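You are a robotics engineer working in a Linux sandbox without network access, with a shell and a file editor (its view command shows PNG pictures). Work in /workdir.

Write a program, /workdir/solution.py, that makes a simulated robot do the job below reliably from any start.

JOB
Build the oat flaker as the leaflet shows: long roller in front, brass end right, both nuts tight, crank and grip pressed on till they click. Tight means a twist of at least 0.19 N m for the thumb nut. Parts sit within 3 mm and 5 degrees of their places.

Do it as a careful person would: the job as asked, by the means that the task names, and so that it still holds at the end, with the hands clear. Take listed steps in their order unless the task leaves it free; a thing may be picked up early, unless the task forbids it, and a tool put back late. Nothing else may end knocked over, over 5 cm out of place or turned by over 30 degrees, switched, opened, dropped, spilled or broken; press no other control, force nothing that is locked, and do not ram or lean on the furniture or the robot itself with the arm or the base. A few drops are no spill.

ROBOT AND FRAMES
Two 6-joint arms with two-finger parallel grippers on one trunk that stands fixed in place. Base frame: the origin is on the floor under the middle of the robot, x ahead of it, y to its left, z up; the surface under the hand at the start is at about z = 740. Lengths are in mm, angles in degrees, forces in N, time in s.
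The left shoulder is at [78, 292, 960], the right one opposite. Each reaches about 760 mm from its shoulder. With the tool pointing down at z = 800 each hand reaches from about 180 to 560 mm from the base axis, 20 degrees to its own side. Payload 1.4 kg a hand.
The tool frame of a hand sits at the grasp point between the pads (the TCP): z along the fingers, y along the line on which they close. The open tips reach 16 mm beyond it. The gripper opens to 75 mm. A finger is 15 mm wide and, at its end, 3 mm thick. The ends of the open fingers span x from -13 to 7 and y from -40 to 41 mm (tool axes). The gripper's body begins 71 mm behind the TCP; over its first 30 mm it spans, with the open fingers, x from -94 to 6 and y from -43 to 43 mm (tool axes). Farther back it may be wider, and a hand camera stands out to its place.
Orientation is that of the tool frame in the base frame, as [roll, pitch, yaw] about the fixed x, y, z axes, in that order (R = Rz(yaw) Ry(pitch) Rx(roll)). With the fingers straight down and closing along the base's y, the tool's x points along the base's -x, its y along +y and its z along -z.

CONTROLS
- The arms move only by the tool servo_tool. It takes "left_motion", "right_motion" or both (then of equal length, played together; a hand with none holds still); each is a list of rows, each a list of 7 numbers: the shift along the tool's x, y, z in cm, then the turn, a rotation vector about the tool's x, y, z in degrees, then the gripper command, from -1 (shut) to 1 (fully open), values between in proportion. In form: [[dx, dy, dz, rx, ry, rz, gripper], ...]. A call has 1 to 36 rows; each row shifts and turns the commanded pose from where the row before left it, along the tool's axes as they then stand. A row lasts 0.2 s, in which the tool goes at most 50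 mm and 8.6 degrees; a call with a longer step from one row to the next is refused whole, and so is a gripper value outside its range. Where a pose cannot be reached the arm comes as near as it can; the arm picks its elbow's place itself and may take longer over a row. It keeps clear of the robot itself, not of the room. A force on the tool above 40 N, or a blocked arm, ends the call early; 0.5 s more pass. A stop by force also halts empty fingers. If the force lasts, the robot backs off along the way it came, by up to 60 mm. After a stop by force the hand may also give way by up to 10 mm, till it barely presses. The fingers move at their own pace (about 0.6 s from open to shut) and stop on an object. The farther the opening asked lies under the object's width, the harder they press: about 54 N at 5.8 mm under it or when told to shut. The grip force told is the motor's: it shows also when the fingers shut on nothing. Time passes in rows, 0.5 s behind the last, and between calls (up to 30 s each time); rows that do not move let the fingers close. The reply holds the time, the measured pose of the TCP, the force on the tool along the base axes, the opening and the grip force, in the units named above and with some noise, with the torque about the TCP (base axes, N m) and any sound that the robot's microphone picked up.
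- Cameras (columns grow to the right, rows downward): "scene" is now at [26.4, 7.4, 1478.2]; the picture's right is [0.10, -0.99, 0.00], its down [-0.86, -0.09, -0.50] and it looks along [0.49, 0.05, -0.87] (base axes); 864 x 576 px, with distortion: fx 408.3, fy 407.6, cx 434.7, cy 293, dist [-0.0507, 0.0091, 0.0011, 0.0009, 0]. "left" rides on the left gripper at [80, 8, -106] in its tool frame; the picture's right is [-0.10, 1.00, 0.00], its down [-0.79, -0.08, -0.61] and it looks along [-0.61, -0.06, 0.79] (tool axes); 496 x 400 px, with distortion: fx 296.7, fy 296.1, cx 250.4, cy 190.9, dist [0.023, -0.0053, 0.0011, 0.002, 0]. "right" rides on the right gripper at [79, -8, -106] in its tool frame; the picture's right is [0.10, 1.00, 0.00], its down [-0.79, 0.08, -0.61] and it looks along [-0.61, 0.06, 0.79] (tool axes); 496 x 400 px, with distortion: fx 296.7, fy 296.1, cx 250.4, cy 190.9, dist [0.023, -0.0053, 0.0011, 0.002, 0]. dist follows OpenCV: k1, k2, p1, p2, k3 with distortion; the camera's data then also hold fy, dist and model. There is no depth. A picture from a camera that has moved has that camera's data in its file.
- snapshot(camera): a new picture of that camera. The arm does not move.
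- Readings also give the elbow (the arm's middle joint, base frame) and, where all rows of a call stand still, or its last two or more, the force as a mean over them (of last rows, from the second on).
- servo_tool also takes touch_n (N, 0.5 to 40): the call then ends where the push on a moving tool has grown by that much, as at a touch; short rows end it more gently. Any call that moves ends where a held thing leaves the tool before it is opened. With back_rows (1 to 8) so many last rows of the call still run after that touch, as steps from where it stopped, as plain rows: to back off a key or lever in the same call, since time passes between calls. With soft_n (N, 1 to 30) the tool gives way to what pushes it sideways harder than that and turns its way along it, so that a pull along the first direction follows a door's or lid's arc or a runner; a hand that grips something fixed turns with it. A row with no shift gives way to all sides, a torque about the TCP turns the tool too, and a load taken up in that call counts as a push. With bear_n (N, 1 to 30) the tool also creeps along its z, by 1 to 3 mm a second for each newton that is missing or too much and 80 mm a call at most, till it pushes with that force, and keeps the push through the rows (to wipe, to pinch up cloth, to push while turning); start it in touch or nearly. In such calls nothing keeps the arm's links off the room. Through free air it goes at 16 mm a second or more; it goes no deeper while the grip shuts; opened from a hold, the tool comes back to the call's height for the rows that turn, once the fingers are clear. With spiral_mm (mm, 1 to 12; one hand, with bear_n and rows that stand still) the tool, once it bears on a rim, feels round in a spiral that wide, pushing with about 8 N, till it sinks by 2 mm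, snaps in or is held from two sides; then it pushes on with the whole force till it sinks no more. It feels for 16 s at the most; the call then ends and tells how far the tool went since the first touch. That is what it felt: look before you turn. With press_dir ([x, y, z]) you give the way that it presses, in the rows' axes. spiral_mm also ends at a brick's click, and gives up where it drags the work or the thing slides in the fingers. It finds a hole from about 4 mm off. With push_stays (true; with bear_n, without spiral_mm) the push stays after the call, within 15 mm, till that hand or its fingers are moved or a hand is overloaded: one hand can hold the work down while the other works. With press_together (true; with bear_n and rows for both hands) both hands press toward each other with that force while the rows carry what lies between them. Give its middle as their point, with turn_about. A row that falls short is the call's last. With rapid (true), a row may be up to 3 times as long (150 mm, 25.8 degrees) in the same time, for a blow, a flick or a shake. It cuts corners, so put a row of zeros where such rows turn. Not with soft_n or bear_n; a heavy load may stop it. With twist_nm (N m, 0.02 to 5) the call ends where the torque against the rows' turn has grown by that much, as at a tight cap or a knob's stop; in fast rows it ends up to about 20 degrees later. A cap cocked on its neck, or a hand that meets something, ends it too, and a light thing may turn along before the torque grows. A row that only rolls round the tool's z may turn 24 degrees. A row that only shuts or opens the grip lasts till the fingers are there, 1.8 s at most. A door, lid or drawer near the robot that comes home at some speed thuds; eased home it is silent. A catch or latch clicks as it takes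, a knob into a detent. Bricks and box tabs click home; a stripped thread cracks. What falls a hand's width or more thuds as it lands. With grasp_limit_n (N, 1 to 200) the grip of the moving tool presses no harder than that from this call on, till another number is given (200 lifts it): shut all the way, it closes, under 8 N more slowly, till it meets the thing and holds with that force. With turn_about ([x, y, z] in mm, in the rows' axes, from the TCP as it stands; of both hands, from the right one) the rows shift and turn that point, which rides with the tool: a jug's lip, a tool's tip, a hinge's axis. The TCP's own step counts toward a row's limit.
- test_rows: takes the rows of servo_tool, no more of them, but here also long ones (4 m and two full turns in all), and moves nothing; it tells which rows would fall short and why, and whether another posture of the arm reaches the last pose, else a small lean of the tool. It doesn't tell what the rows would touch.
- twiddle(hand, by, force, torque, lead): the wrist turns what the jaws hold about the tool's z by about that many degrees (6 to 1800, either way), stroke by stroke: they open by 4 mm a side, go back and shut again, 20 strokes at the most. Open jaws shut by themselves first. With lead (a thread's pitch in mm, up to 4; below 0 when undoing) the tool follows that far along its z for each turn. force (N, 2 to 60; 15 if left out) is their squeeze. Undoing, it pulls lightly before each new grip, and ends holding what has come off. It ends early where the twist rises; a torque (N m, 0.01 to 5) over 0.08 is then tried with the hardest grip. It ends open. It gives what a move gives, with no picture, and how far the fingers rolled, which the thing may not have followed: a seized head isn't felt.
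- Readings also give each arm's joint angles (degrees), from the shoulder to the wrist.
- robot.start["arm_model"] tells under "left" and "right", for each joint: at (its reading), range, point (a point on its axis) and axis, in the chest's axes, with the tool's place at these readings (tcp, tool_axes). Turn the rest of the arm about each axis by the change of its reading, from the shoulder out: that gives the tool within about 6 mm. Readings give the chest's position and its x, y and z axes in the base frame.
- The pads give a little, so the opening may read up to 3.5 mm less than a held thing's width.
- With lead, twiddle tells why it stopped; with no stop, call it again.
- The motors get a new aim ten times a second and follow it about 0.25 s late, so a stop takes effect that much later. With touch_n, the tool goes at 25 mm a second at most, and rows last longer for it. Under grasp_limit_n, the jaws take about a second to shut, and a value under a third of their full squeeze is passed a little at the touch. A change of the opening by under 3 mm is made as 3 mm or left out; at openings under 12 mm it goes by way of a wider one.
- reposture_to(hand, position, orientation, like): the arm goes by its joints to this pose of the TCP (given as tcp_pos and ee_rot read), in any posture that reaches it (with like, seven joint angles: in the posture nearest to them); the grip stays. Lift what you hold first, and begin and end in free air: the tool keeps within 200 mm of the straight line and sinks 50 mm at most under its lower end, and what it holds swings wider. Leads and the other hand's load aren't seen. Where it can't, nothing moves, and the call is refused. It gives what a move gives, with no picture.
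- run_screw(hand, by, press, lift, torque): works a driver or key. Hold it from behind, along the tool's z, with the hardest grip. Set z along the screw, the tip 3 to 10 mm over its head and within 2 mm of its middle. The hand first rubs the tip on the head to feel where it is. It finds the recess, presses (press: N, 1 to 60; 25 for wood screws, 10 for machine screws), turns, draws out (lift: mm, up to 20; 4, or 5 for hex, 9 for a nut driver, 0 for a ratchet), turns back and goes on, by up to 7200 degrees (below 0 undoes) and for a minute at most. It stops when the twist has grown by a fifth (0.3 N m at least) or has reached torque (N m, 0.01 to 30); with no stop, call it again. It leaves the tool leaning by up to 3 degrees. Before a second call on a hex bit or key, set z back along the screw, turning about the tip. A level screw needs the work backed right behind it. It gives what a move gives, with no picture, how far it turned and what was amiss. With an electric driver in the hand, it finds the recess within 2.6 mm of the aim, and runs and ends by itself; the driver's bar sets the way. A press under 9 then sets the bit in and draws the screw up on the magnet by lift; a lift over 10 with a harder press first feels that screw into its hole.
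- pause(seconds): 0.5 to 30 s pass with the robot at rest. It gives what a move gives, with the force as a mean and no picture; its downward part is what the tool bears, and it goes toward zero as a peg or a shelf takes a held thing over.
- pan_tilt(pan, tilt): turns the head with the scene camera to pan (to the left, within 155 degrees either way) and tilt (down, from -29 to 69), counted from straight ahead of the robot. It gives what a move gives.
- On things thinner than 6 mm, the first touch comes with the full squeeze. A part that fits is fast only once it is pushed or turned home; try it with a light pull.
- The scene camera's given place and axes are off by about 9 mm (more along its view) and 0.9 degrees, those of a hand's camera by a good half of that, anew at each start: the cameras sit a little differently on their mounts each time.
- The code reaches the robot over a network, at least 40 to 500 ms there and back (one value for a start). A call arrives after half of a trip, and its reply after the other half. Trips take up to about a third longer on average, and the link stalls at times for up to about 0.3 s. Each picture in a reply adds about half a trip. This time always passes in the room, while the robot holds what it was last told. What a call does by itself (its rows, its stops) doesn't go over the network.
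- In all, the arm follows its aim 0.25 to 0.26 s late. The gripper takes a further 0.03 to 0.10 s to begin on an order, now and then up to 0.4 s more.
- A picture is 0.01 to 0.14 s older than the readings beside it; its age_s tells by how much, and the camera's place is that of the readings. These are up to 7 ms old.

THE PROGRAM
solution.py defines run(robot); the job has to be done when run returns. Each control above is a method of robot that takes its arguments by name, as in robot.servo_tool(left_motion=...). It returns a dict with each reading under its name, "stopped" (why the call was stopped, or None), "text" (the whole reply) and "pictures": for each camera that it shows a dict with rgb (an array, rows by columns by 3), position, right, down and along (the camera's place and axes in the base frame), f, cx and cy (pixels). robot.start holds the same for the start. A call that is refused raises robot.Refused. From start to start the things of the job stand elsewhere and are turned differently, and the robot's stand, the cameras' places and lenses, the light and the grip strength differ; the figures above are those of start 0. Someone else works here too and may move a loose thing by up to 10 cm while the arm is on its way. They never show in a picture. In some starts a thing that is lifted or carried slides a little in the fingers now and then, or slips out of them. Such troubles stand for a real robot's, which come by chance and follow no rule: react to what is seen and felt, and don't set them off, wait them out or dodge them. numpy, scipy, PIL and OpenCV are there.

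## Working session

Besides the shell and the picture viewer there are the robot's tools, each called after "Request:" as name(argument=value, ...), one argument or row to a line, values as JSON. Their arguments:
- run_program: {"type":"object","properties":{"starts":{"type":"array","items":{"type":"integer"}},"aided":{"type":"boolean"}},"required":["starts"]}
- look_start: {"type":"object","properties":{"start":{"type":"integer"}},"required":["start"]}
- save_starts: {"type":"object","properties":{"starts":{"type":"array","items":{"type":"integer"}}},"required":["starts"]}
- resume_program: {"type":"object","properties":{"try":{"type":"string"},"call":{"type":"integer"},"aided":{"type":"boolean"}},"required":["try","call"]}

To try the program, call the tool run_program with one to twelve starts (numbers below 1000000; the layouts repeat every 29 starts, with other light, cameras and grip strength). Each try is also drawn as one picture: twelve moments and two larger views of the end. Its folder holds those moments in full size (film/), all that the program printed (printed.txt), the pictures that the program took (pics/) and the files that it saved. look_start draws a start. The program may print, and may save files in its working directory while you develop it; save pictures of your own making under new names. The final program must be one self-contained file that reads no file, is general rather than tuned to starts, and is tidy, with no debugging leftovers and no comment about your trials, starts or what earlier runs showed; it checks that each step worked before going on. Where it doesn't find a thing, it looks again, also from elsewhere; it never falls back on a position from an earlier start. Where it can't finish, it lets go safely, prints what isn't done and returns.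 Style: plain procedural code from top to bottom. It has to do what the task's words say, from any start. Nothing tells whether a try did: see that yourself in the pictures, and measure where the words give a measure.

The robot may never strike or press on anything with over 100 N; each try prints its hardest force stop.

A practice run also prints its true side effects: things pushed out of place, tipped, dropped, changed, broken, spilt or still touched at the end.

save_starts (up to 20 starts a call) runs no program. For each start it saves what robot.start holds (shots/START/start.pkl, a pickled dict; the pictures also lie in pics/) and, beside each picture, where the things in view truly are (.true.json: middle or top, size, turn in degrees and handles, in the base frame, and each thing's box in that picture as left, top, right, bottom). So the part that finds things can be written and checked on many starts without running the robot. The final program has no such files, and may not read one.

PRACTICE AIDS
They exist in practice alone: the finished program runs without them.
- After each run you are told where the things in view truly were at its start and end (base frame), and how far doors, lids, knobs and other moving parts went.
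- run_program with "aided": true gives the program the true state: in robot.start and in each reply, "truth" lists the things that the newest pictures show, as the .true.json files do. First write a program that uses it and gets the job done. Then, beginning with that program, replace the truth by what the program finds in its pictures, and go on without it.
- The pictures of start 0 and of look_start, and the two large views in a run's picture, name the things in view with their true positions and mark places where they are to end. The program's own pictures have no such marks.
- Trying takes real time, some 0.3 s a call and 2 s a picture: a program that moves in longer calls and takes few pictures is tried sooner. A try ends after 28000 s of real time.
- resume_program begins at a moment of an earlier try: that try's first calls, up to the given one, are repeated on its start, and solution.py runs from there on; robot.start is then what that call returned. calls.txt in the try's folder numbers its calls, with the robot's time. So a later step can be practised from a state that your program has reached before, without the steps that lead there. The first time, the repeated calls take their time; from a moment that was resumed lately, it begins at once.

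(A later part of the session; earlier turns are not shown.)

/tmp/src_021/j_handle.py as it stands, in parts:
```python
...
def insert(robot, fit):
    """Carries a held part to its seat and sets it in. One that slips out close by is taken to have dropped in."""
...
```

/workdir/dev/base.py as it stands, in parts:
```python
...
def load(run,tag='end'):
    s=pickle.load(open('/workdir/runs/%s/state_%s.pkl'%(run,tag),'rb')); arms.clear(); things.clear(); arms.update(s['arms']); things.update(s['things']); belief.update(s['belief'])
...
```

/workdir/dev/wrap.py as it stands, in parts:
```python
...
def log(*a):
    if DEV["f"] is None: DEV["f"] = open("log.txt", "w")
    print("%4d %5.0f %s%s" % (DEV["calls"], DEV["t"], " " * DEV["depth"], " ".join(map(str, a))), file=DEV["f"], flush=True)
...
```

View /workdir/runs/021_start14/film.png

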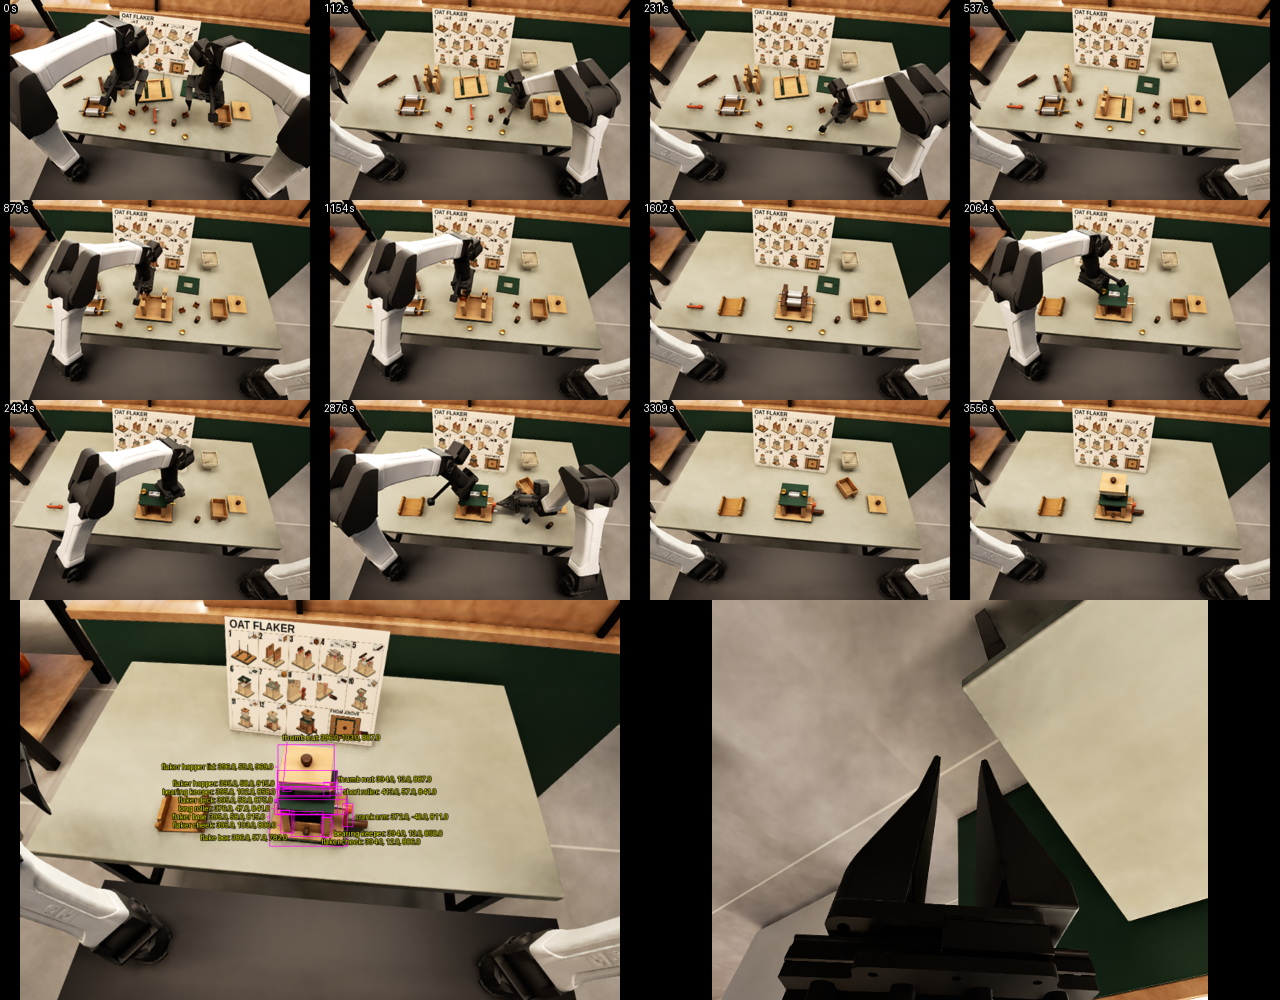

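```bash
cd /workdir; cat > /tmp/rc.py <<'E'
import pickle,glob,re,collections,sys
def calls(run):
    out=[]
    with open('/workdir/runs/%s/calls.pkl'%run,'rb') as f:
        while True:
            try: out.append(pickle.load(f))
            except EOFError: return out
if __name__=='__main__':
    C=calls('021_start14')
    for c in C:
        if c[0] in (1070,1071): print(c[0],list(c[3].keys())); print(c[3]['text'])
    cnt=collections.Counter(); keys=collections.Counter()
    for r in glob.glob('/workdir/runs/021*'):
        for c in calls(r.split('/')[-1]):
            keys.update(c[3].keys())
            for l in c[3]['text'].split('\n'): cnt[re.sub(r'-?[0-9.]+','#',l)[:110]]+=1
    for k,v in cnt.most_common(): print(v,k)
    print(keys)
E
python3 /tmp/rc.py; ls runs/021_start14; sed -n 1068,1073p runs/021_start14/calls.txt | cut -c1-300
```

```text
1070 ['stopped', 'text', 'time_s', 'left_tcp_pos', 'left_ee_rot', 'left_ft_force', 'left_torque', 'left_grip_width', 'left_gripper_force', 'left_joint angles', 'left_elbow', 'right_tcp_pos', 'right_ee_rot', 'right_ft_force', 'right_torque', 'right_grip_width', 'right_gripper_force', 'right_joint angles', 'right_elbow', "right joints allow a turn about the tool's z of", 'chest position', 'chest axes', 'head pan, tilt']
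time_s: 2780.6
left_tcp_pos: [354.7, 78.1, 897.2]
left_ee_rot: [-166.2, 27.2, 138.0]
left_ft_force: [-1.1, 7.9, 21.6]
left_torque: [0.08, 0.1, 0.04]
left_grip_width: 0.0
left_gripper_force: 38.9
left_joint angles: [29.8, 12.0, 0.0, 112.6, 31.5, 70.8, -11.5]
left_elbow: [125.0, 262.9, 1218.0]
right_tcp_pos: [378.5, -55.8, 836.7]
right_ee_rot: [107.5, -27.2, 165.4]
right_ft_force: [-0.7, -13.3, -0.3]
right_torque: [-0.05, -0.06, -0.02]
right_grip_width: 0.0
right_gripper_force: 38.4
right_joint angles: [12.5, 45.0, 0.0, 129.3, -43.7, 24.3, 80.4]
right_elbow: [262.0, -254.9, 1147.0]
right joints allow a turn about the tool's z of: [30.0, -200.0]
chest position: [-0.2, -0.2, 960.0]
chest axes: [[1.0, 0.0, 0.0003], [0.0, 1.0, 0.0002], [-0.0003, -0.0002, 1.0]]
head pan, tilt: [5.0, 59.9]
1071 ['stopped', 'text', 'time_s', 'left_tcp_pos', 'left_ee_rot', 'left_ft_force', 'left_torque', 'left_grip_width', 'left_gripper_force', 'left_joint angles', 'left_elbow', 'right_tcp_pos', 'right_ee_rot', 'right_ft_force', 'right_torque', 'right_grip_width', 'right_gripper_force', 'right_joint angles', 'right_elbow', "right joints allow a turn about the tool's z of", 'chest position', 'chest axes', 'head pan, tilt', 'heard']
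time_s: 2782.2
left_tcp_pos: [354.7, 78.2, 897.2]
left_ee_rot: [-166.2, 27.2, 138.0]
left_ft_force: [-1.6, 7.6, 20.1]
left_torque: [0.12, 0.1, 0.04]
left_grip_width: 0.0
left_gripper_force: 39.5
left_joint angles: [29.8, 12.0, 0.0, 112.6, 31.5, 70.8, -11.5]
left_elbow: [125.0, 262.9, 1218.0]
right_tcp_pos: [378.5, -54.3, 836.9]
right_ee_rot: [107.4, -27.0, 165.6]
right_ft_force: [-2.1, -14.3, -1.8]
right_torque: [-0.05, -0.08, -0.01]
right_grip_width: 0.0
right_gripper_force: 38.1
right_joint angles: [12.7, 44.9, 0.0, 129.2, -43.8, 24.4, 80.4]
right_elbow: [260.9, -254.1, 1147.1]
right joints allow a turn about the tool's z of: [30.0, -200.0]
chest position: [-0.2, -0.2, 960.0]
chest axes: [[1.0, 0.0, 0.0003], [0.0, 1.0, 0.0003], [-0.0003, -0.0003, 1.0]]
head pan, tilt: [5.0, 59.9]
heard: snap
14452 time_s: #
14452 left_tcp_pos: [#, #, #]
14452 left_ee_rot: [#, #, #]
14452 left_ft_force: [#, #, #]
14452 left_torque: [#, #, #]
14452 left_grip_width: #
14452 left_gripper_force: #
14452 left_joint angles: [#, #, #, #, #, #, #]
14452 left_elbow: [#, #, #]
14452 right_tcp_pos: [#, #, #]
14452 right_ee_rot: [#, #, #]
14452 right_ft_force: [#, #, #]
14452 right_torque: [#, #, #]
14452 right_grip_width: #
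14452 right_gripper_force: #
14452 right_joint angles: [#, #, #, #, #, #, #]
14452 right_elbow: [#, #, #]
14452 chest position: [#, #, #]
14452 chest axes: [[#, #, #], [#, #, #], [#, #, #]]
14452 head pan, tilt: [#, #]
10939 left joints allow a turn about the tool's z of: [#, #]
3541 right joints allow a turn about the tool's z of: [#, #]
3439 left_mean force: [#, #, #]
3439 right_mean force: [#, #, #]
16 heard: snap
13 stops so far: #, the hardest at # N
4 left hand out of reach, approached as far as the arm can: row # (row #: the arm would meet the robot's body; s
1 the left upper arm leant on something, up to # N
1 stopped in row # (left hand): the force on the tool passed its limit at # N (the readings are from after the s
1 stopped in row # (left hand): the held thing left the tool; the commanded pose is now the measured one
1 left hand out of reach, approached as far as the arm can: row # (row #: joint # at its end (# is at the should
Counter({'stopped': 14452, 'text': 14452, 'time_s': 14452, 'left_tcp_pos': 14452, 'left_ee_rot': 14452, 'left_ft_force': 14452, 'left_torque': 14452, 'left_grip_width': 14452, 'left_gripper_force': 14452, 'left_joint angles': 14452, 'left_elbow': 14452, 'right_tcp_pos': 14452, 'right_ee_rot': 14452, 'right_ft_force': 14452, 'right_torque': 14452, 'right_grip_width': 14452, 'right_gripper_force': 14452, 'right_joint angles': 14452, 'right_elbow': 14452, 'chest position': 14452, 'chest axes': 14452, 'head pan, tilt': 14452, "left joints allow a turn about the tool's z of": 10939, "right joints allow a turn about the tool's z of": 3541, 'left_mean force': 3439, 'right_mean force': 3439, 'heard': 16, 'stops so far': 13, 'left hand out of reach, approached as far as the arm can': 5, 'the left upper arm leant on something, up to 5 N': 1, 'stopped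 in row 36 (left hand)': 1, 'stopped in row 4 (left hand)': 1})
calls.pkl
calls.txt
film
film.png
log.txt
looks.pkl
pics
printed.txt
solution.py
state_00.pkl
state_01.pkl
state_02.pkl
state_03.pkl
state_04.pkl
state_05.pkl
state_06.pkl
state_07.pkl
state_08.pkl
state_09.pkl
state_10.pkl
state_11.pkl
state_12.pkl
state_13.pkl
state_14.pkl
state_17.pkl
state_18.pkl
state_19.pkl
state_end.pkl
1068 2777.2 s servo_tool
1069 2778.9 s servo_tool
1070 2780.6 s servo_tool
1071 2782.2 s servo_tool
1072 2783.8 s servo_tool
1073 2785.4 s servo_tool
```

```bash
cd /workdir; cat > /tmp/rc2.py <<'E'
import sys; sys.path.insert(0,'/tmp')
from rc import *
for r in sorted(glob.glob('/workdir/runs/021*')):
    L=open(r+'/log.txt').read().split('\n')
    for c in calls(r.split('/')[-1]):
        if 'heard' in c[3]:
            ls=[l for l in L if l[:4].strip().isdigit() and c[0]-1<=int(l[:4])<=c[0]]
            step=[l for l in L if '==== STEP' in l and int(l[:4])<=c[0]][-1][11:]
            print(r[-7:],step,c[0],c[3]['heard']); [print('    ',l[:150]) for l in ls[-2:]]
E
python3 /tmp/rc2.py; cp /tmp/rc.py dev/rc.py
```

```text
start14 ==== STEP 14 crank 1071 snap
     1070  2781  PRESS 19 [-5.7 -2.5  1.5] [ 0.3  0.7 -0.5] [13.3 -0.6 -0.3] left [-1.1  7.9 21.6] False
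     1071  2782  PRESS 22 [-7.2 -2.6  1.7] [ 0.3  0.8 -0.8] [14.3 -1.9 -1.8] left [-1.6  7.6 20.1] False
start14 ==== STEP 15 grip 1205 snap
     1204  3100  PRESS 13 [-2.8 -3.5  2.2] [-0.5  0.8 -0.1] [11.1 -1.2 -0.2] left [-0.5  6.  22.3] False
     1205  3102  PRESS 16 [-4.1 -5.1  2.2] [-0.7  1.1 -0.2] [13.7  0.6  1.9] left [ 0.1  7.5 22.2] False
start15 ==== STEP 14 crank 1483 snap
     1482  3661  PRESS 19 [-4.2 -1.4  3.1] [-0.3  0.6 -0.9] [15.   1.5  0.3] left [-1.1  7.6 21.6] False
     1483  3663  PRESS 22 [-5.5 -1.5  3.3] [-0.2  0.8 -0.9] [16.2 -0.2  0.3] left [ 0.4  6.9 21.9] False
start15 ==== STEP 15 grip 1619 snap
     1618  3960  PRESS 13 [-2.9 -2.1  0.8] [-0.4  0.2 -0.1] [10.5 -1.8  0.1] left [-0.5  7.1 21. ] False
     1619  3961  PRESS 16 [-4.6 -3.5  1.3] [-0.5  0.7 -0.2] [11.4  3.7 -2.2] left [-1.1  6.2 20.1] False
start18 ==== STEP 14 crank 2079 snap
     2078  4320  PRESS 19 [-4.5 -2.5  1.9] [ 0.   0.8 -0.8] [13.9 -1.8  0.4] left [-0.8  6.6 21.4] False
     2079  4322  PRESS 22 [-6.2 -2.9  2.4] [ 0.2  1.  -0.9] [16.6  0.1 -0.3] left [-1.3  7.2 22.6] False
start18 ==== STEP 15 grip 2250 snap
     2249  4714  PRESS 10 [-1.8  0.7  0.3] [-0.1  0.  -0.4] [8.3 0.3 1.6] left [-1.2  7.8 21.2] False
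     2250  4716  PRESS 13 [-3.2 -0.4  0.7] [-0.4  0.3 -0.5] [10.7 -0.9 -0.2] left [-1.4  7.1 21. ] False
start19 ==== STEP 14 crank 1813 snap
     1812  4685  PRESS 16 [-3.1 -0.8  1.8] [-0.2  0.7 -0.2] [13.8 -1.1  0.8] left [-0.1  6.6 21.8] False
     1813  4686  PRESS 19 [-4.2 -1.   2.3] [-0.2  0.8 -0.6] [15.3  0.4 -0.1] left [ 0.1  6.7 20.7] False
start19 ==== STEP 15 grip 1954 snap
     1953  5005  PRESS 13 [-2.4 -2.5 -0.4] [-0.2  0.6  0.2] [10.7 -1.6 -0.2] left [-1.4  6.3 20.8] False
     1954  5006  PRESS 16 [-3.6 -2.8 -0. ] [-0.2  0.8 -0.2] [12.5  1.6 -2.8] left [-1.1  7.  20. ] False
start24 ==== STEP 14 crank 1674 snap
     1673  4099  PRESS 16 [-3.  -1.2  2.2] [-0.1  0.3 -0.4] [13.3  0.6 -0.7] left [-0.8  7.6 21.4] False
     1674  4101  PRESS 19 [-4.1 -1.2  2.7] [-0.1  0.5 -0.5] [16.2 -1.9 -0.2] left [-0.8  7.5 21. ] False
start24 ==== STEP 15 grip 1811 snap
     1810  4410  PRESS 13 [-2.9 -0.3  1.7] [-0.5  0.2 -0.6] [11.4  0.6 -0.2] left [-0.1  7.2 21.6] False
     1811  4412  PRESS 16 [-4.1 -0.8  2.6] [-0.6  0.2 -0.6] [12.8  0.7 -0.1] left [ 0.7  7.8 21.4] False
start25 ==== STEP 14 crank 1448 snap
     1447  3397  PRESS 16 [-6.2 -3.1  1.2] [ 0.2  0.3 -0.6] [11.6 -0.3 -0.5] left [-0.6  7.6 23.2] False
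     1448  3399  PRESS 19 [-8.  -3.1  1.5] [ 0.3  0.4 -0.7] [14.  -0.1  1.4] left [-0.1  8.  22.6] False
start25 ==== STEP 15 grip 1587 snap
     1586  3692  PRESS 10 [-2.7 -1.2  2.3] [-0.7  0.2 -0. ] [ 9.3  5.5 -3.3] left [-0.4  7.6 22.3] False
     1587  3694  PRESS 13 [-4.2 -1.7  3. ] [-1.1  0.4 -0.3] [ 9.8 -0.6  0. ] left [ 0.3  6.9 22.7] False
start26 ==== STEP 14 crank 1346 snap
     1345  3192  PRESS 16 [-3.3 -1.9 -1.6] [ 0.5 -0.5  0.1] [12.1 -0.9 -1.5] left [-2.8  6.8 20.1] False
     1346  3194  PRESS 19 [-4.8 -2.6 -1.2] [ 0.5 -0.6  0. ] [14.   0.6 -0.9] left [-1.7  7.7 21.3] False
start26 ==== STEP 15 grip 1498 snap
     1497  3536  PRESS 7 [-1.5 -1.6 -0.5] [-0.2  0.3 -0.1] [ 4.7  0.6 -0.2] left [ 0.   7.  20.5] False
     1498  3538  PRESS 10 [-3.2 -3.1  0. ] [-0.2  0.8  0. ] [7.3 0.3 0.2] left [-1.5  8.  20.2] False
start28 ==== STEP 14 crank 1423 snap
     1422  3272  PRESS 16 [-2.  -0.5  1.7] [-0.   0.2 -0.3] [13.3  0.1  0.3] left [-0.7  8.8 21.8] False
     1423  3273  PRESS 19 [-3.4 -1.   2.2] [-0.1  0.3 -0.4] [15.7  0.5 -1.5] left [-1.7  8.3 21. ] False
start28 ==== STEP 15 grip 1562 snap
     1561  3599  PRESS 10 [-1.8  0.5  3.3] [-0.8  0.1 -0.5] [ 7.6  1.5 -0.6] left [ 0.2  7.1 21.2] False
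     1562  3600  PRESS 13 [-3.3 -2.3  2.7] [-0.6  0.8 -0.2] [10.5  0.2 -0. ] left [-0.6  6.3 22. ] False
```

```bash
cd /workdir; for s in 14 15 19; do grep -h "START" runs/021_start$s/log.txt; grep -E "STROKE|TURNED|TIGHTEN|RAMP| NUT|==== (STEP|DONE) 1[23]" runs/021_start$s/log.txt | cut -c1-120 | awk '/NUT/{printf "   z%s\n",$0; next}{print}' | sed 's/  */ /g' | grep -v NUT | head -52; done
```

```text
   0     0 START 14 {'push': 1.5, 'aside': 4.0, 'clutch': 10}
 629 1671 ==== STEP 12 nut
 656 1736 STROKE left 228
 664 1764 TURNED 0.03 [ 0.2 0. -2.4 0.1 0. -0.5] [ 2.2 -2. 3.7] 24.1
 672 1791 TURNED 0.04 [ 1.3 0.3 1.6 -0. 0.1 -0.1] [ 3.3 -3.1 2.7] 24.3
 681 1821 TURNED 0.05 [ 0.8 -0.1 0.9 0.2 0.1 -0.1] [ 5.5 -3.7 1.3] 24.4
 689 1848 TURNED 0.09 [ 0.2 0.2 1.8 0.4 0. -0.5] [ 2.1 -2.4 3.1] 24.4
 697 1875 TURNED 0.07 [ 1.2 -0.3 1.5 0.2 0.2 -0.4] [-1.5 1.5 1.4] 24.4
 705 1902 TURNED 0.03 [ 0.6 -0. 2.1 0.5 -0. -0.6] [ 0.4 -0.4 2. ] 24.6
 713 1929 TURNED 0.11 [ 1.3 -0.3 1.4 0.4 0.1 -0.2] [ 4.3 -4.4 1.6] 24.3
 720 1947 TIGHTEN 0.06 [ 0.6 0.5 -0.1 0.2 0.1 1.9] [2.8 0.1 0.7] 23.5
 721 1948 TIGHTEN 0.05 [ 0.1 0.2 0. 0.3 -0. 1.7] [ 0.6 -0.4 0.4] 23.5
 722 1950 TIGHTEN 0.02 [ 0. 0.1 -0.1 0.3 -0. 1.7] [ 0.5 1. -0.4] 23.5
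 723 1951 TIGHTEN 0.02 [ 0.1 0.1 0.1 0.2 -0. 1.5] [ 0.4 -0.2 -0.3] 23.7
 724 1952 TIGHTEN 0.03 [-0.2 0.1 0. 0.2 -0. 1.3] [ 1.5 0.8 -0.3] 23.7
 725 1954 TIGHTEN 0.05 [-0.1 0. -0.1 0.3 -0. 1.5] [ 2.5 -0.4 0. ] 23.7
 726 1955 TIGHTEN -0.01 [ 0.1 0.1 0. 0.2 -0. 1.4] [ 2.2 -0.5 0. ] 23.7
 727 1957 TIGHTEN 0.04 [-0. -0. 0. 0.3 -0.1 1.7] [ 3.4 -0.7 0.7] 23.7
 728 1958 TIGHTEN 0.00 [-0.1 0. 0. 0.2 -0.1 1.4] [ 2.8 -0.3 -0.1] 23.7
 729 1960 TIGHTEN 0.06 [-0. 0.1 0.1 0.1 0.1 1.1] [ 0.2 0.1 -0.7] 23.7
 730 1961 TIGHTEN 0.04 [ 0.1 0.1 0. 0.2 -0. 1.3] [ 0.7 -0.2 -0.2] 23.7
 731 1963 TIGHTEN 0.06 [-0.1 0. 0. 0.2 0. 1.4] [ 1.5 -0.4 0.5] 23.7
 732 1964 TIGHTEN 0.05 [ 0.1 0.1 0.1 0.2 -0. 1. ] [1. 0.2 0.1] 23.8
 733 1966 TIGHTEN 0.03 [-0.1 0. 0. 0.2 -0.1 1.3] [ 1.2 -1.1 -0.1] 23.8
 734 1967 TIGHTEN 0.04 [-0.1 0. 0. 0.1 -0. 1. ] [ 1.4 -0.1 0.3] 23.8
 735 1968 TIGHTEN 0.04 [ 0.1 0. 0. 0.2 -0. 1. ] [ 2. -0.5 0.2] 23.8
 736 1970 TIGHTEN 0.04 [-0.1 0. -0. 0.1 0. 1.3] [ 1.6 -0.3 0.2] 23.9
 737 1971 TIGHTEN 0.08 [ 0.2 -0.2 0. 0.2 0. 1.2] [1.7 0.4 0.3] 23.9
 738 1973 TIGHTEN 0.03 [-0.1 0. 0. 0.2 -0.1 1.3] [ 2.3 -0.2 0.6] 23.9
 739 1974 TIGHTEN 0.08 [ 0.1 0. -0. 0.2 0. 1.2] [ 2.6 -0.4 0.7] 23.9
 740 1976 TIGHTEN 0.08 [-0.1 0. 0. 0.3 -0.1 1.3] [ 1.7 -0.3 -0.4] 23.9
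 741 1977 TIGHTEN 0.08 [ 0. -0. 0. 0.2 -0.1 1.2] [ 1.9 -0.9 -0.6] 24.1
 742 1979 TIGHTEN 0.06 [ 0. 0.1 -0.1 0.2 0. 1. ] [1.5 0.1 0.2] 24.1
 743 1980 TIGHTEN 0.07 [ 0. 0.1 0. 0.3 -0.1 1.2] [ 1.6 -1.2 -0.3] 24.1
 744 1982 TIGHTEN 0.07 [-0.1 0. 0.1 0.2 0.1 1.3] [0.9 0. 0.1] 24.1
 745 1983 TIGHTEN 0.07 [ 0.1 -0. -0.1 0.2 -0.1 1.3] [ 1.6 -0.8 0.2] 24.1
 746 1984 TIGHTEN 0.06 [-0. 0.1 0. 0.2 -0.1 1.4] [ 1.5 0.2 -0.2] 24.1
 747 1986 TIGHTEN 0.08 [-0. -0. -0.1 0.2 -0.1 1.4] [ 1.8 -0.4 -0.2] 24.1
 748 1987 TIGHTEN 0.07 [ 0. -0.1 -0.1 0.2 -0.2 1.3] [ 0.9 -0.9 0.2] 24.1
 749 1989 TIGHTEN 0.11 [ 0. 0. -0.1 0.1 -0.2 1.5] [ 0.9 -1. 0.2] 24.1
 750 1990 TIGHTEN 0.02 [ 0. 0. 0. 0.1 -0.2 1.6] [ 1.1 -0.7 0. ] 24.1
 751 1992 TIGHTEN 0.06 [-0.1 0.1 0. 0. -0.3 1.7] [-0.2 -0.1 0.4] 24.1
 752 1993 TIGHTEN 0.06 [ 0.1 0.1 0. 0.2 -0.2 1.7] [0.5 0.1 0.4] 24.1
 753 1995 TIGHTEN 0.07 [ 0.1 -0.1 -0.1 0.2 -0.3 1.8] [ 1.2 -1.1 0.5] 24.1
 754 1996 TIGHTEN 0.07 [ 0. 0.2 0. 0.1 -0.2 2. ] [ 0.5 -1.3 0.6] 24.2
 755 1998 TIGHTEN 0.09 [-0. 0.1 0. 0.1 -0.3 1.9] [ 0.3 -0.6 0.9] 24.2
 756 1999 TIGHTEN 0.08 [ 0. 0. -0.1 0.1 -0.3 1.9] [-0.4 0.3 0.7] 24.2
 757 2000 TIGHTEN 0.08 [ 0.1 0. 0. 0.2 -0.2 1.9] [-0.4 -0.3 -0.8] 24.1
 758 2002 TIGHTEN 0.10 [ 0. 0. 0. 0.1 -0.3 1.9] [ 0.2 0.2 -0.4] 24.1
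 759 2003 TIGHTEN 0.03 [ 0.1 -0.1 0.2 0.2 -0.3 2.1] [-0.3 -0.9 0. ] 24.1
 760 2005 TIGHTEN 0.09 [ 0.1 0. 0. 0. -0.3 2. ] [0.5 0. 0.7] 24.1
 761 2006 TIGHTEN 0.04 [ 0. -0.1 0.1 0.1 -0.4 2.3] [ 1.1 -1.1 0.7] 24.1
 762 2008 TIGHTEN 0.08 [ 0.1 0. -0.1 0.1 -0.3 2.2] [ 2.1 -0.8 0.6] 24.1
   0     0 START 15 {'push': 1.5, 'aside': 4.0, 'clutch': 6}
 976 2469 ==== STEP 12 nut
 998 2520 STROKE left 234
1006 2545 TURNED 0.05 [ 0.8 -0. 0.9 0.3 0.2 -0.3] [ 2.1 -0.9 1.9] 24.8
1014 2571 TURNED 0.07 [ 1.5 -0.2 1.4 0.6 0.3 -0.6] [ 6.4 -3.7 0.7] 24.4
1022 2597 TURNED 0.11 [ 0.8 -0.2 1.7 0.5 0.3 -0.5] [-2.7 2.4 0. ] 24.4
1029 2614 TIGHTEN 0.03 [ 1.1 0.8 -0.1 0.2 0. 1.6] [ 0.4 1.2 -0.3] 23.6
1030 2616 TIGHTEN 0.06 [ 0. 0. 0. 0.2 -0.1 1.4] [ 1.5 1. -0.1] 23.6
1031 2617 TIGHTEN 0.06 [ 0. 0.1 -0.1 0.1 -0. 1.3] [-0.6 1.7 -1.4] 23.6
1032 2618 TIGHTEN 0.02 [-0.1 0. 0. 0.1 -0. 1.3] [1.2 0.7 0.1] 23.6
1033 2620 TIGHTEN 0.03 [ 0. 0.1 0. 0.1 -0. 1.2] [ 3.2 0.7 -0.4] 23.6
1034 2621 TIGHTEN 0.08 [-0.1 0. 0. 0.1 -0. 1.3] [-0.3 0.5 0. ] 23.6
1035 2622 TIGHTEN 0.07 [ 0. 0.1 0. 0.1 -0. 1.2] [ 0.7 0.6 -0.4] 23.6
1036 2624 TIGHTEN 0.06 [ 0. 0.1 0. 0.1 -0. 1.1] [ 2.5 0.4 -0.1] 23.6
1037 2625 TIGHTEN 0.03 [-0.1 0. 0. 0.1 -0. 1.2] [ 0.5 0.5 -0.2] 23.8
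1038 2626 TIGHTEN 0.02 [ 0. 0. -0.1 0. -0. 1.2] [ 0.7 0.9 -0.1] 23.8
1039 2628 TIGHTEN 0.03 [ 0. 0. 0. 0.1 -0. 1.1] [0.6 0. 0.4] 23.8
1040 2629 TIGHTEN 0.10 [-0.1 0.1 0. 0. 0.1 1. ] [ 1. -0.2 0.4] 23.8
1041 2630 TIGHTEN 0.04 [ 0. 0. -0.1 0. -0. 1.2] [0.5 0.8 0.6] 23.8
1042 2632 TIGHTEN 0.07 [-0.1 0. 0. 0.1 -0. 1.1] [1.5 1.1 0.9] 23.8
1043 2633 TIGHTEN 0.07 [ 0.1 0.1 0. 0. -0. 1.1] [0.1 0.9 0.5] 23.8
1044 2634 TIGHTEN 0.08 [ 0. 0. 0. 0.1 -0. 1. ] [0.7 1.4 0.6] 23.8
1045 2636 TIGHTEN 0.07 [-0.1 0. -0.1 0.1 -0. 1.2] [ 0.1 1.8 -0.1] 23.8
1046 2637 TIGHTEN 0.04 [ 0. 0. 0. 0. -0. 1.1] [ 0.7 0.1 -0.5] 23.8
1047 2638 TIGHTEN 0.06 [-0. 0.1 0. 0. -0. 1. ] [ 0.3 1.1 -1.3] 23.8
1048 2640 TIGHTEN 0.05 [0. 0. 0. 0.1 0.1 1. ] [0. 0.4 0.6] 23.8
1049 2641 TIGHTEN 0.06 [-0.1 0. -0.1 0. -0. 1. ] [ 0.2 -1.3 0.2] 23.8
1050 2642 TIGHTEN 0.05 [ 0. 0. 0. 0. -0. 1.] [ 0.8 0.5 -0.7] 23.8
1051 2643 TIGHTEN 0.06 [-0.1 0. 0. 0.1 -0. 1.2] [ 0.8 1.5 -0.7] 23.8
1052 2645 TIGHTEN 0.06 [ 0.1 0.1 0. 0.1 -0. 1.1] [-0.1 -0.1 0.4] 23.9
1053 2646 TIGHTEN 0.07 [-0.1 0. -0. 0.2 -0.1 1.2] [-0.3 0.4 0.2] 23.9
1054 2647 TIGHTEN 0.01 [ 0. 0. 0. 0.1 -0. 1.1] [ 0.9 -0.1 -0.6] 23.9
1055 2649 TIGHTEN 0.08 [-0.2 0.1 -0.2 0.1 -0. 1.2] [0.5 1. 0.3] 23.9
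1056 2650 TIGHTEN 0.05 [-0. 0.1 -0.1 0. -0. 1.1] [ 0.6 0.3 -0.5] 23.9
1057 2651 TIGHTEN 0.05 [ 0. 0. 0. 0.1 -0. 1.3] [0.5 1.7 0. ] 23.9
1058 2653 TIGHTEN 0.03 [-0. 0.1 0. 0. -0.1 1.1] [0.5 0.5 0.1] 24.0
1059 2654 TIGHTEN 0.04 [ 0. 0. -0.1 0.1 -0. 1.2] [ 1. 0.8 -0.6] 24.0
1060 2655 TIGHTEN 0.03 [-0. 0.1 0. 0. -0.1 1. ] [-0.1 0.9 -0.4] 24.0
1061 2657 TIGHTEN 0.07 [ 0.1 0.1 0. 0. -0.2 1.2] [-0.4 -0.3 0. ] 24.0
1062 2658 TIGHTEN 0.07 [ 0.1 -0. 0. 0.1 -0.4 1.5] [0.5 0.1 0.1] 24.0
1063 2659 TIGHTEN 0.03 [-0. 0. 0. 0.1 -0.4 1.5] [0.1 0.7 0.7] 24.0
1064 2660 TIGHTEN 0.04 [ 0.1 0.1 0. -0. -0.3 1.3] [1.4 1.1 0.1] 24.0
1065 2662 TIGHTEN 0.01 [-0. 0. 0. 0.1 -0.4 1.4] [ 0.7 0.8 -0.3] 24.0
1066 2663 TIGHTEN 0.00 [ 0.1 0.1 -0. 0.1 -0.4 1.4] [-0.1 0.4 -0.2] 23.9
1067 2664 TIGHTEN 0.01 [ 0. -0.1 0.1 0.1 -0.4 1.4] [ 0.6 0.3 -0.1] 23.9
1068 2666 TIGHTEN 0.07 [-0. 0.1 0. 0. -0.3 1.4] [ 0.7 -0.3 0.2] 23.9
1069 2667 TIGHTEN 0.06 [ 0. 0.1 0.1 0.1 -0.4 1.5] [ 1.9 -1.3 -0.1] 23.9
1070 2668 TIGHTEN 0.04 [ 0. 0.1 0. 0. -0.3 1.6] [ 1.7 -0.1 1.2] 23.9
1071 2670 TIGHTEN 0.05 [-0.1 0.1 -0. 0.1 -0.3 1.4] [ 2.4 -0.6 0.8] 23.9
1072 2671 TIGHTEN 0.04 [ 0.2 0. -0. 0.1 -0.3 1.6] [1.2 0.1 0.3] 23.9
1073 2672 TIGHTEN 0.04 [ 0.1 -0. 0. 0.1 -0.3 1.7] [ 0.9 0.5 -0.2] 23.9
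1074 2674 TIGHTEN 0.03 [ 0.2 0.3 0.1 0.1 -0.4 1.6] [ 1.3 0.6 -0.9] 23.8
1075 2675 TIGHTEN 0.05 [-0. 0.2 0.1 0.1 -0.2 1.7] [ 2.3 -0.9 -0.6] 23.8
   0     0 START 19 {'push': 1.5, 'aside': 4.0, 'clutch': 15}
1237 3376 ==== STEP 12 nut
1259 3424 STROKE left 228
1268 3452 TURNED 0.08 [ 0.4 1.7 0.9 0.1 0.1 -0.6] [ 1.5 -1.6 2.5] 24.1
1276 3479 TURNED 0.02 [ 1.5 0.8 1. 0.1 0.1 -0.3] [-4.2 1.2 0.6] 24.3
1284 3505 TURNED 0.11 [ 0.5 1.5 -0.5 -0.2 0.2 -0.4] [ 2.8 -1.3 2.8] 24.3
1291 3522 TIGHTEN 0.05 [ 0.9 0.6 0.1 0.3 -0. 1.7] [ 0.2 -0.1 -0.8] 23.9
1292 3524 TIGHTEN 0.08 [0.5 0.1 0. 0.2 0. 1.3] [ 2. -0.1 0.2] 23.9
1293 3525 TIGHTEN 0.04 [ 0.1 0. -0.1 0.1 0. 1. ] [0. 1. 0.4] 23.9
1294 3527 TIGHTEN 0.09 [-0. 0. 0. -0. -0.1 1.1] [0.4 1.1 0.3] 23.9
1295 3528 TIGHTEN 0.04 [-0. 0. 0. 0.1 0. 1. ] [0.4 1.4 0.6] 23.9
1296 3530 TIGHTEN 0.07 [-0. 0. 0.1 0.2 0. 1.2] [ 1.7 -0.3 0. ] 24.1
1297 3531 TIGHTEN 0.03 [-0. 0. -0.1 0.1 0. 0.9] [ 1.7 -0.6 -0.3] 24.1
1298 3532 TIGHTEN 0.03 [-0. 0. 0. 0.2 0. 1.1] [ 3.3 -1. -0.2] 24.1
1299 3534 TIGHTEN 0.08 [ 0.1 0. 0. 0.2 -0.1 0.9] [ 3.6 -0.9 -0.1] 24.1
1300 3535 TIGHTEN 0.06 [-0.1 0. 0.1 0.1 0. 0.7] [ 2.4 -0.1 -0.2] 24.1
1301 3537 TIGHTEN 0.07 [-0. 0. 0. 0.1 0. 0.8] [ 0.6 -0.4 0. ] 24.1
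1302 3538 TIGHTEN 0.07 [ 0.1 -0. 0. 0.2 0. 0.7] [ 1.6 -1.2 0.3] 24.1
1303 3539 TIGHTEN 0.06 [-0.1 -0.1 0.1 0.1 0. 1. ] [ 1. -0.4 -0.1] 24.1
1304 3541 TIGHTEN 0.08 [-0.1 -0.1 0. 0.1 -0.1 1.1] [ 0.8 -0.8 0. ] 24.1
1305 3542 TIGHTEN 0.08 [ 0. 0.1 -0.1 0.2 0. 1. ] [1.8 0.7 0.8] 24.2
1306 3544 TIGHTEN 0.03 [-0. 0. 0. 0.2 -0.1 1.3] [0.9 0.2 0.1] 24.2
1307 3545 TIGHTEN 0.08 [ 0. -0.1 0. 0.1 0. 0.9] [1.3 0.3 0.6] 24.2
1308 3546 TIGHTEN 0.09 [-0. 0. 0. 0.1 0. 0.9] [ 1.4 -0.3 -0.7] 24.2
1309 3548 TIGHTEN 0.09 [ 0. 0.1 -0.1 -0. -0.1 0.9] [0.2 0.4 0.4] 24.2
1310 3549 TIGHTEN 0.05 [-0.1 -0.1 0. 0.1 0. 0.9] [ 1.2 -0.6 -0.4] 24.2
1311 3551 TIGHTEN 0.07 [-0. 0. 0. 0.1 0. 0.8] [ 0.6 -0.3 0.4] 24.2
1312 3552 TIGHTEN 0.04 [ 0.1 -0. 0. -0. -0.1 0.9] [ 1.1 -0.1 -0.2] 24.2
1313 3554 TIGHTEN 0.12 [-0.2 0.1 0. 0.1 0. 0.8] [ 0.3 -0.2 0.5] 24.3
1314 3555 TIGHTEN 0.07 [ 0.1 -0. 0. 0.1 -0.1 0.8] [ 1.6 -1. -0.4] 24.3
1315 3556 TIGHTEN 0.05 [0.1 0.1 0. 0.1 0. 0.9] [-0.1 -0.5 0.5] 24.3
1316 3558 TIGHTEN 0.11 [ 0.1 -0. -0.1 0.1 -0.2 1. ] [ 2.4 -0.8 -0.1] 24.3
1317 3559 TIGHTEN 0.06 [-0. 0. 0.1 0. -0.1 0.9] [ 1.8 -0.5 0.6] 24.3
1318 3560 TIGHTEN 0.08 [ 0. -0.1 0. 0.1 -0.1 1.2] [1.9 0.2 0.5] 24.3
1319 3562 TIGHTEN 0.12 [ 0.2 0.1 -0.1 0.1 -0.3 1.1] [ 1.4 -0.5 1.4] 24.3
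1320 3563 TIGHTEN 0.07 [-0.1 0.1 -0.1 0.1 -0.3 1.2] [ 3. -0.6 0.9] 24.4
1321 3565 TIGHTEN 0.08 [-0. 0. 0. 0.1 -0.2 1.3] [ 1. -0.8 0.4] 24.4
1322 3566 TIGHTEN 0.05 [-0. 0. 0. 0. -0.2 1.1] [ 0.9 -0.1 0.4] 24.4
1323 3567 TIGHTEN 0.09 [ 0. -0. 0. 0.1 -0.3 1.4] [ 1. 0.1 -0.6] 24.4
1324 3569 TIGHTEN 0.08 [ 0. -0. 0. 0.1 -0.2 1.5] [ 1. -0.5 0.6] 24.4
1325 3570 TIGHTEN 0.06 [-0. 0. 0.1 0.2 -0.1 1.2] [ 0.7 -0.4 0.4] 24.4
1326 3572 TIGHTEN 0.08 [-0.2 0.2 0. 0.2 -0.3 1.5] [ 1.4 -1.3 0.8] 24.4
1327 3573 TIGHTEN 0.09 [ 0. -0. -0.1 0.1 -0.2 1.7] [-0.9 0. 0.4] 24.4
1328 3574 TIGHTEN 0.06 [-0. 0. 0. 0.1 -0.2 1.6] [ 1.1 -0.9 -0.1] 24.4
1329 3576 TIGHTEN 0.05 [ 0.2 -0. 0. 0.2 -0.2 1.4] [-0.9 0.3 -0.5] 24.4
1330 3577 TIGHTEN 0.05 [ 0.1 -0.1 0.1 0.1 -0.3 1.5] [ 0.6 0. -0.1] 24.3
1331 3579 TIGHTEN 0.06 [-0. 0. 0. 0.1 -0.2 1.5] [ 2. -1.6 0.7] 24.3
1332 3580 TIGHTEN 0.05 [ 0.1 0. -0.1 0.1 -0.3 1.6] [ 0.7 -1.1 -0.3] 24.3
1333 3582 TIGHTEN 0.04 [-0.1 -0.2 0.1 0.1 -0.2 1.8] [-1. 0.7 -0.5] 24.3
1334 3583 TIGHTEN 0.06 [-0.1 0.1 0.1 0.2 -0.3 2. ] [-0.7 -0.4 -0.3] 24.3
1335 3584 TIGHTEN 0.05 [-0.1 -0. 0. -0.2 -0.2 1.8] [-2. 0.1 0.3] 24.1
1336 3586 TIGHTEN 0.05 [-0.1 0.1 -0.1 0.2 -0. 1.7] [-1.7 0.7 0.1] 24.1
1337 3587 TIGHTEN 0.04 [ 0.1 0. -0. 0.2 -0.1 1.7] [-0.3 0.1 -0.5] 24.1
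```

```bash
cd /workdir; cat > dev/nuts.py <<'E'
import sys,glob,re
for r in sorted(glob.glob('/workdir/runs/%s'%sys.argv[1])):
    line='';tq=[]
    def fl():
        global line,tq
        if tq: line+=' T%d(%s)'%(len(tq),' '.join(tq[-4:])); tq=[]
    for l in open(r+'/log.txt'):
        w=l.replace('[',' ').replace(']',' ').split()
        if len(w)<3: continue
        if w[2]=='START': cl=w[-1]
        if w[2]=='STROKE': fl(); line+='\n%s %s%s:'%(r[-2:],w[3][0],w[4])
        if w[2]=='TURNED': fl(); line+=' %s'%w[3]
        if w[2]=='NUT': line+='@%s'%w[5]
        if w[2]=='TIGHTEN': tq.append(w[3]+'/'+w[9])
        if w[2]=='RAMP': fl(); line+=' R%s:%s/%s'%(w[3],w[4],w[10])
    fl(); print(line,end='')
E
python3 dev/nuts.py '021*'; echo; grep -h START runs/021*/log.txt | awk '{printf "%s:%s ",$4,$NF}'
```

```text
14 l228: 0.03@5.2 0.04@4.6 0.05@4. 0.09@3.4 0.07@2.7 0.03@2.1 0.11@1.4 T60(0.06/2.2 0.07/2.1 0.04/2. 0.01/2.) 0.01@0.9 0.06@0.4 0.04@-0.3 0.06@-0.7 0.12@-0.8 T19(0.28/0.7 0.24/0.2 0.29/0.4 0.34/0.2)
14 l222: 0.09@5.5 0.07@4.8 0.09@4.1 0.04@3.5 0.01@2.8 0.08@2.1 0.10@1.4 0.09@0.8 0.03@0.1 0.12@-0.5 T32(0.32/0.3 0.32/0.2 0.29/0.2 0.39/0.2)
15 l234: 0.05@5.3 0.07@4.7 0.11@4.1 T60(0.04/1.7 0.07/1.8 0.06/2. 0.05/1.8) 0.05@3.7 0.04@3.2 0.04@2.5 0.07@1.8 0.06@1.2 0.07@0.5 0.10@-0.2 0.08@-0.5 0.13@-0.6 T60(0.29/0.2 0.30/0.2 0.28/0.2 0.26/0.1) 0.26@-0.8 T8(0.22/0. 0.24/0.1 0.21/0.1 0.34/0.1)
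15 l198: 0.05@5.5 0.09@5. 0.05@4.3 0.08@4. 0.08@3.2 0.07@2.6 0.02@1.9 0.04@1.3 0.07@0.8 0.06@0.2 0.08@-0.4 0.09@-0.5 0.10@-0.6 0.09@-0.5 0.09@-0.4 0.14@-0.5 T44(0.27/0.1 0.28/0.2 0.30/0.2 0.36/0.2) R500:0.31/0.6 R600:0.35/1.5 R700:0.35/2.9 R800:0.36/4.7 R900:0.38/7.1 R1000:0.40/10.1 R1100:0.44/13.5 R1200:0.31/18. R1300:0.35/22.9 R1400:0.48/27.9 R1500:0.52/33.1 R1600:0.42/39.4
18 l228: 0.10@5.1 0.11@4.3 T60(0.09/1.3 0.09/1.4 0.06/1.7 0.09/1.5) 0.09@3.8 0.12@3.3 T60(0.06/1.5 0.06/1.5 0.08/1.7 0.12/1.5) 0.12@2.9 T60(0.02/2. 0.07/2.1 0.07/2. 0.04/2.) 0.04@2.8 0.09@2.5 0.02@1.8 0.11@1.1 T60(0.05/1.6 0.04/2. 0.07/1.6 0.03/1.7) 0.03@0.9 0.12@0.2 T60(0.09/2.1 0.05/2.1 0.09/1.9 0.06/2.2) 0.06@-0.2 0.08@-0.4 0.14@-0.8 T60(0.20/0. 0.15/0.1 0.21/0. 0.17/0.1) 0.17@-1. T60(0.26/0. 0.20/0. 0.21/0.1 0.23/0.) 0.23@-1.2 T11(0.30/0.1 0.28/0.1 0.32/0.2 0.35/0.)
18 l222: 0.10@4.9 0.09@4.4 0.06@3.7 0.07@2.9 0.06@2.2 0.01@1.5 0.09@0.8 0.08@0.1 0.08@-0.6 0.11@-1.2 T60(0.08/1.4 0.10/1.5 0.14/1.5 0.11/1.4) 0.11@-1.8 T60(0.13/1.2 0.15/1. 0.15/1. 0.14/1.2) 0.14@-2.1 T60(0.15/0.8 0.18/0.9 0.19/0.8 0.18/0.9) 0.18@-2.4 T60(0.14/0.8 0.16/0.7 0.18/0.8 0.16/0.7) 0.16@-2.2 T60(0.15/1. 0.14/0.9 0.19/0.9 0.18/0.8) 0.18@-2.5 T31(0.18/0.7 0.16/0.7 0.23/0.4 0.36/0.1)
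19 l228: 0.08@5.1 0.02@4.5 0.11@3.8 T60(0.06/1.9 0.10/1.9 0.06/1.8 0.07/1.7) 0.07@3.4 0.08@2.8 0.09@2.2 0.04@1.6 0.07@0.9 0.07@0.2 0.07@-0.5 0.21@-0.8 T60(0.33/0.1 0.27/0. 0.24/0.1 0.23/0.1) 0.23@-1.1 T7(0.23/0. 0.25/0.1 0.31/0.1 0.36/0.1)
19 l222: 0.10@5.3 0.09@4.6 0.09@4. 0.09@3.4 0.10@2.7 0.10@2.1 0.09@1.4 0.04@0.8 0.09@0.1 0.13@-0.6 T60(0.24/0.2 0.26/0.3 0.28/0.3 0.27/0.3) 0.27@-0.7 T7(0.27/0.3 0.27/0.1 0.33/0.3 0.34/0.3) R500:0.40/0.5 R600:0.35/1.6 R700:0.42/2.7 R800:0.47/4.1 R900:0.51/5.5 R1000:0.53/7.5 R1100:0.59/10. R1200:0.63/12.9 R1300:0.60/16. R1400:0.53/20.8 R1500:0.35/27. R1600:0.36/33.6
24 l228: 0.08@5. 0.12@4.4 T60(0.08/2. 0.06/2.1 0.10/2.1 0.06/2.) 0.06@3.9 0.10@3.2 0.09@2.5 0.07@1.9 0.08@1.4 0.05@0.6 0.06@0. 0.06@-0.6 0.11@-0.9 T60(0.25/0.2 0.31/0.2 0.32/0.1 0.22/0.1) 0.22@-1.3 T14(0.29/0.3 0.28/0.1 0.28/0.3 0.34/0.2)
24 l222: 0.07@5.8 0.07@5.2 0.04@4.6 0.07@4. 0.05@3.3 0.07@2.6 0.04@2. 0.05@1.2 0.08@0.6 0.06@-0.1 0.11@-0.2 T49(0.28/0.2 0.30/0.2 0.30/0.3 0.38/0.2)
25 l228: 0.10@4.8 0.10@4.2 0.12@3.6 T60(0.06/2.1 0.06/2.1 0.06/2.2 0.08/2.2) 0.08@3.2 0.05@2.7 0.09@2. 0.07@1.3 0.03@0.6 0.07@-0.2 0.05@-0.8 0.23@-1.2 T7(0.26/0.2 0.28/0.1 0.29/0.1 0.34/0.1)
25 l168: 0.09@5.6 0.09@5.2 0.09@4.8 0.11@4.3 T60(0.06/1.8 0.08/2. 0.08/2. 0.03/1.9) 0.03@3.9 0.08@3.4 0.08@3. 0.10@2.5 0.06@2.1 0.07@1.6 0.05@1. 0.05@0.6 0.10@0.1 0.20@-0.2 T21(0.25/0.3 0.30/0.2 0.26/0.1 0.41/0.1)
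26 l222: 0.07@5.1 0.08@4.5 0.08@3.9 0.07@3.3 0.04@2.6 0.11@2.1 T60(0.08/1.9 0.08/1.9 0.08/1.9 0.05/1.8) 0.05@1.6 0.05@1. 0.06@0.5 0.03@0. 0.20@-0.1 T10(0.30/0.4 0.32/0.2 0.26/0.1 0.40/0.3)
27 l228: 0.06@4.8 0.11@4.2 T60(0.06/2.1 0.04/2. 0.03/2.1 0.11/2.) 0.11@3.8 T60(0.05/2. 0.04/1.9 0.03/1.9 0.07/2.1) 0.07@3.8 0.06@3.8 0.10@2.2 0.04@1.7 0.08@1. 0.06@0.4 0.06@-0.3 0.07@-0.7 0.06@-0.9 0.08@-0.9 0.12@-1. T39(0.24/0.2 0.27/0.1 0.30/0.2 0.35/0.1)
27 l228: 0.10@5.5 0.06@5.1 0.11@4.4 T60(0.02/2.1 0.02/1.9 0.04/1.8 0.06/2.2) 0.06@3.9 0.09@3.3 0.07@2.6 0.08@1.8 0.08@1.1 0.04@0.5 0.09@-0.2 0.06@-0.6 0.11@-0.6 T55(0.29/0.1 0.27/0.1 0.23/0.1 0.34/0.2)
28 l234:
28 l234: 0.13@4.4 T60(0.06/1.8 0.02/1.6 -0.01/1.9 0.06/1.9) 0.06@4. 0.10@3.2 0.12@2.7 T60(0.13/0.7 0.16/0.9 0.13/0.7 0.14/0.8) 0.14@2.6 T60(0.04/1.7 0.05/2. 0.03/2. 0.07/1.6) 0.07@2.4 0.10@1.9 0.09@1.3 0.08@0.6 0.07@-0. 0.09@-0.6 0.23@-1. T19(0.24/0. 0.25/0.1 0.27/0.3 0.34/0.1)
28 l222: 0.10@5.5 0.05@5. 0.09@4.3 0.00@3.8 0.07@3.2 0.10@2.5 0.08@1.9 0.07@1.2 0.02@0.7 0.10@-0.1 0.20@-0.7 T60(0.18/1.3 0.19/1.4 0.16/1.6 0.11/1.6) 0.11@-0.8 T60(0.19/0.8 0.18/0.8 0.15/0.8 0.16/0.8) 0.16@-1. T30(0.31/0.2 0.30/0.2 0.26/0.1 0.35/0.2)
14:10} 15:6} 16:15} 17:10} 18:6} 19:15} 21:10} 24:6} 25:15} 26:10} 27:6} 28:15} 
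```

```bash
cd /workdir; cat > /tmp/tr.py <<'E'
import glob,collections,numpy as np
R=collections.defaultdict(list); per=collections.defaultdict(list)
for r in sorted(glob.glob('/workdir/runs/021*')):
    for l in open(r+'/log.txt'):
        w=l.split()
        if len(w)>2 and w[2]=='TRIAL':
            hs=[float(x) for x in w[5].split(',')]; R[w[3],w[4]].append(hs); per[r[-2:],w[3]].append(str(len(hs)-1) if hs[-1]<=-2 else 'x')
for k in sorted(R):
    c=[h for h in R[k] if h[0]>-2]; n=sum(len(h)-1 for h in c); ok=sum(h[-1]<=-2 for h in c)
    print(k,'trials',len(R[k]),'caught',len(c),'passed',ok,'first',sum(len(h)==2 and h[-1]<=-2 for h in c),'stirs',n,'rate %.2f'%(ok/max(n,1)))
for k in per: print(k,''.join(per[k]))
E
python3 /tmp/tr.py
```

```text
('bearing', '0.5/2.5') trials 18 caught 9 passed 4 first 2 stirs 21 rate 0.19
('bearing', '0.5/4') trials 23 caught 14 passed 4 first 2 stirs 38 rate 0.11
('bearing', '1.5/2.5') trials 25 caught 16 passed 13 first 10 stirs 25 rate 0.52
('bearing', '1.5/4') trials 14 caught 6 passed 4 first 3 stirs 12 rate 0.33
('bearing', '1.5/6') trials 19 caught 12 passed 11 first 5 stirs 22 rate 0.50
('bearing', '3.5/1.8') trials 22 caught 11 passed 11 first 9 stirs 14 rate 0.79
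('bearing', '3/5') trials 19 caught 14 passed 12 first 7 stirs 23 rate 0.52
('cheek', '0.5/2.5') trials 17 caught 13 passed 5 first 0 stirs 36 rate 0.14
('cheek', '0.5/4') trials 26 caught 24 passed 13 first 0 stirs 64 rate 0.20
('cheek', '1.5/2.5') trials 23 caught 22 passed 13 first 4 stirs 51 rate 0.25
('cheek', '1.5/4') trials 21 caught 19 passed 14 first 7 stirs 38 rate 0.37
('cheek', '1.5/6') trials 15 caught 13 passed 10 first 3 stirs 28 rate 0.36
('cheek', '3.5/1.8') trials 20 caught 17 passed 4 first 2 stirs 46 rate 0.09
('cheek', '3/5') trials 22 caught 20 passed 18 first 17 stirs 25 rate 0.72
('14', 'cheek') 110x3x2xxx12212x
('14', 'bearing') 2000100020001000
('15', 'cheek') 11x22130x021xx32
('15', 'bearing') 1201x10201201x21
('16', 'cheek') 11x30x2x1x21x120
('16', 'bearing') 1233011010x12012
('18', 'cheek') xxxx200011xx3xxx
('18', 'bearing') 000x31100100xxx2
('19', 'cheek') 102122231x302xx1
('19', 'bearing') 100x100xx11x1x30
('21', 'cheek') x21xx21xx22x12x3
('21', 'bearing') 000301x311x1
('25', 'cheek') 1113x33x120021x0
('25', 'bearing') 021101101011xx00
('26', 'cheek') 30101xx1x2x31xxx
('26', 'bearing') 2121xxxx0000x210
('27', 'cheek') x22102x2x3x21xxx
('27', 'bearing') 00100002000010xx
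```

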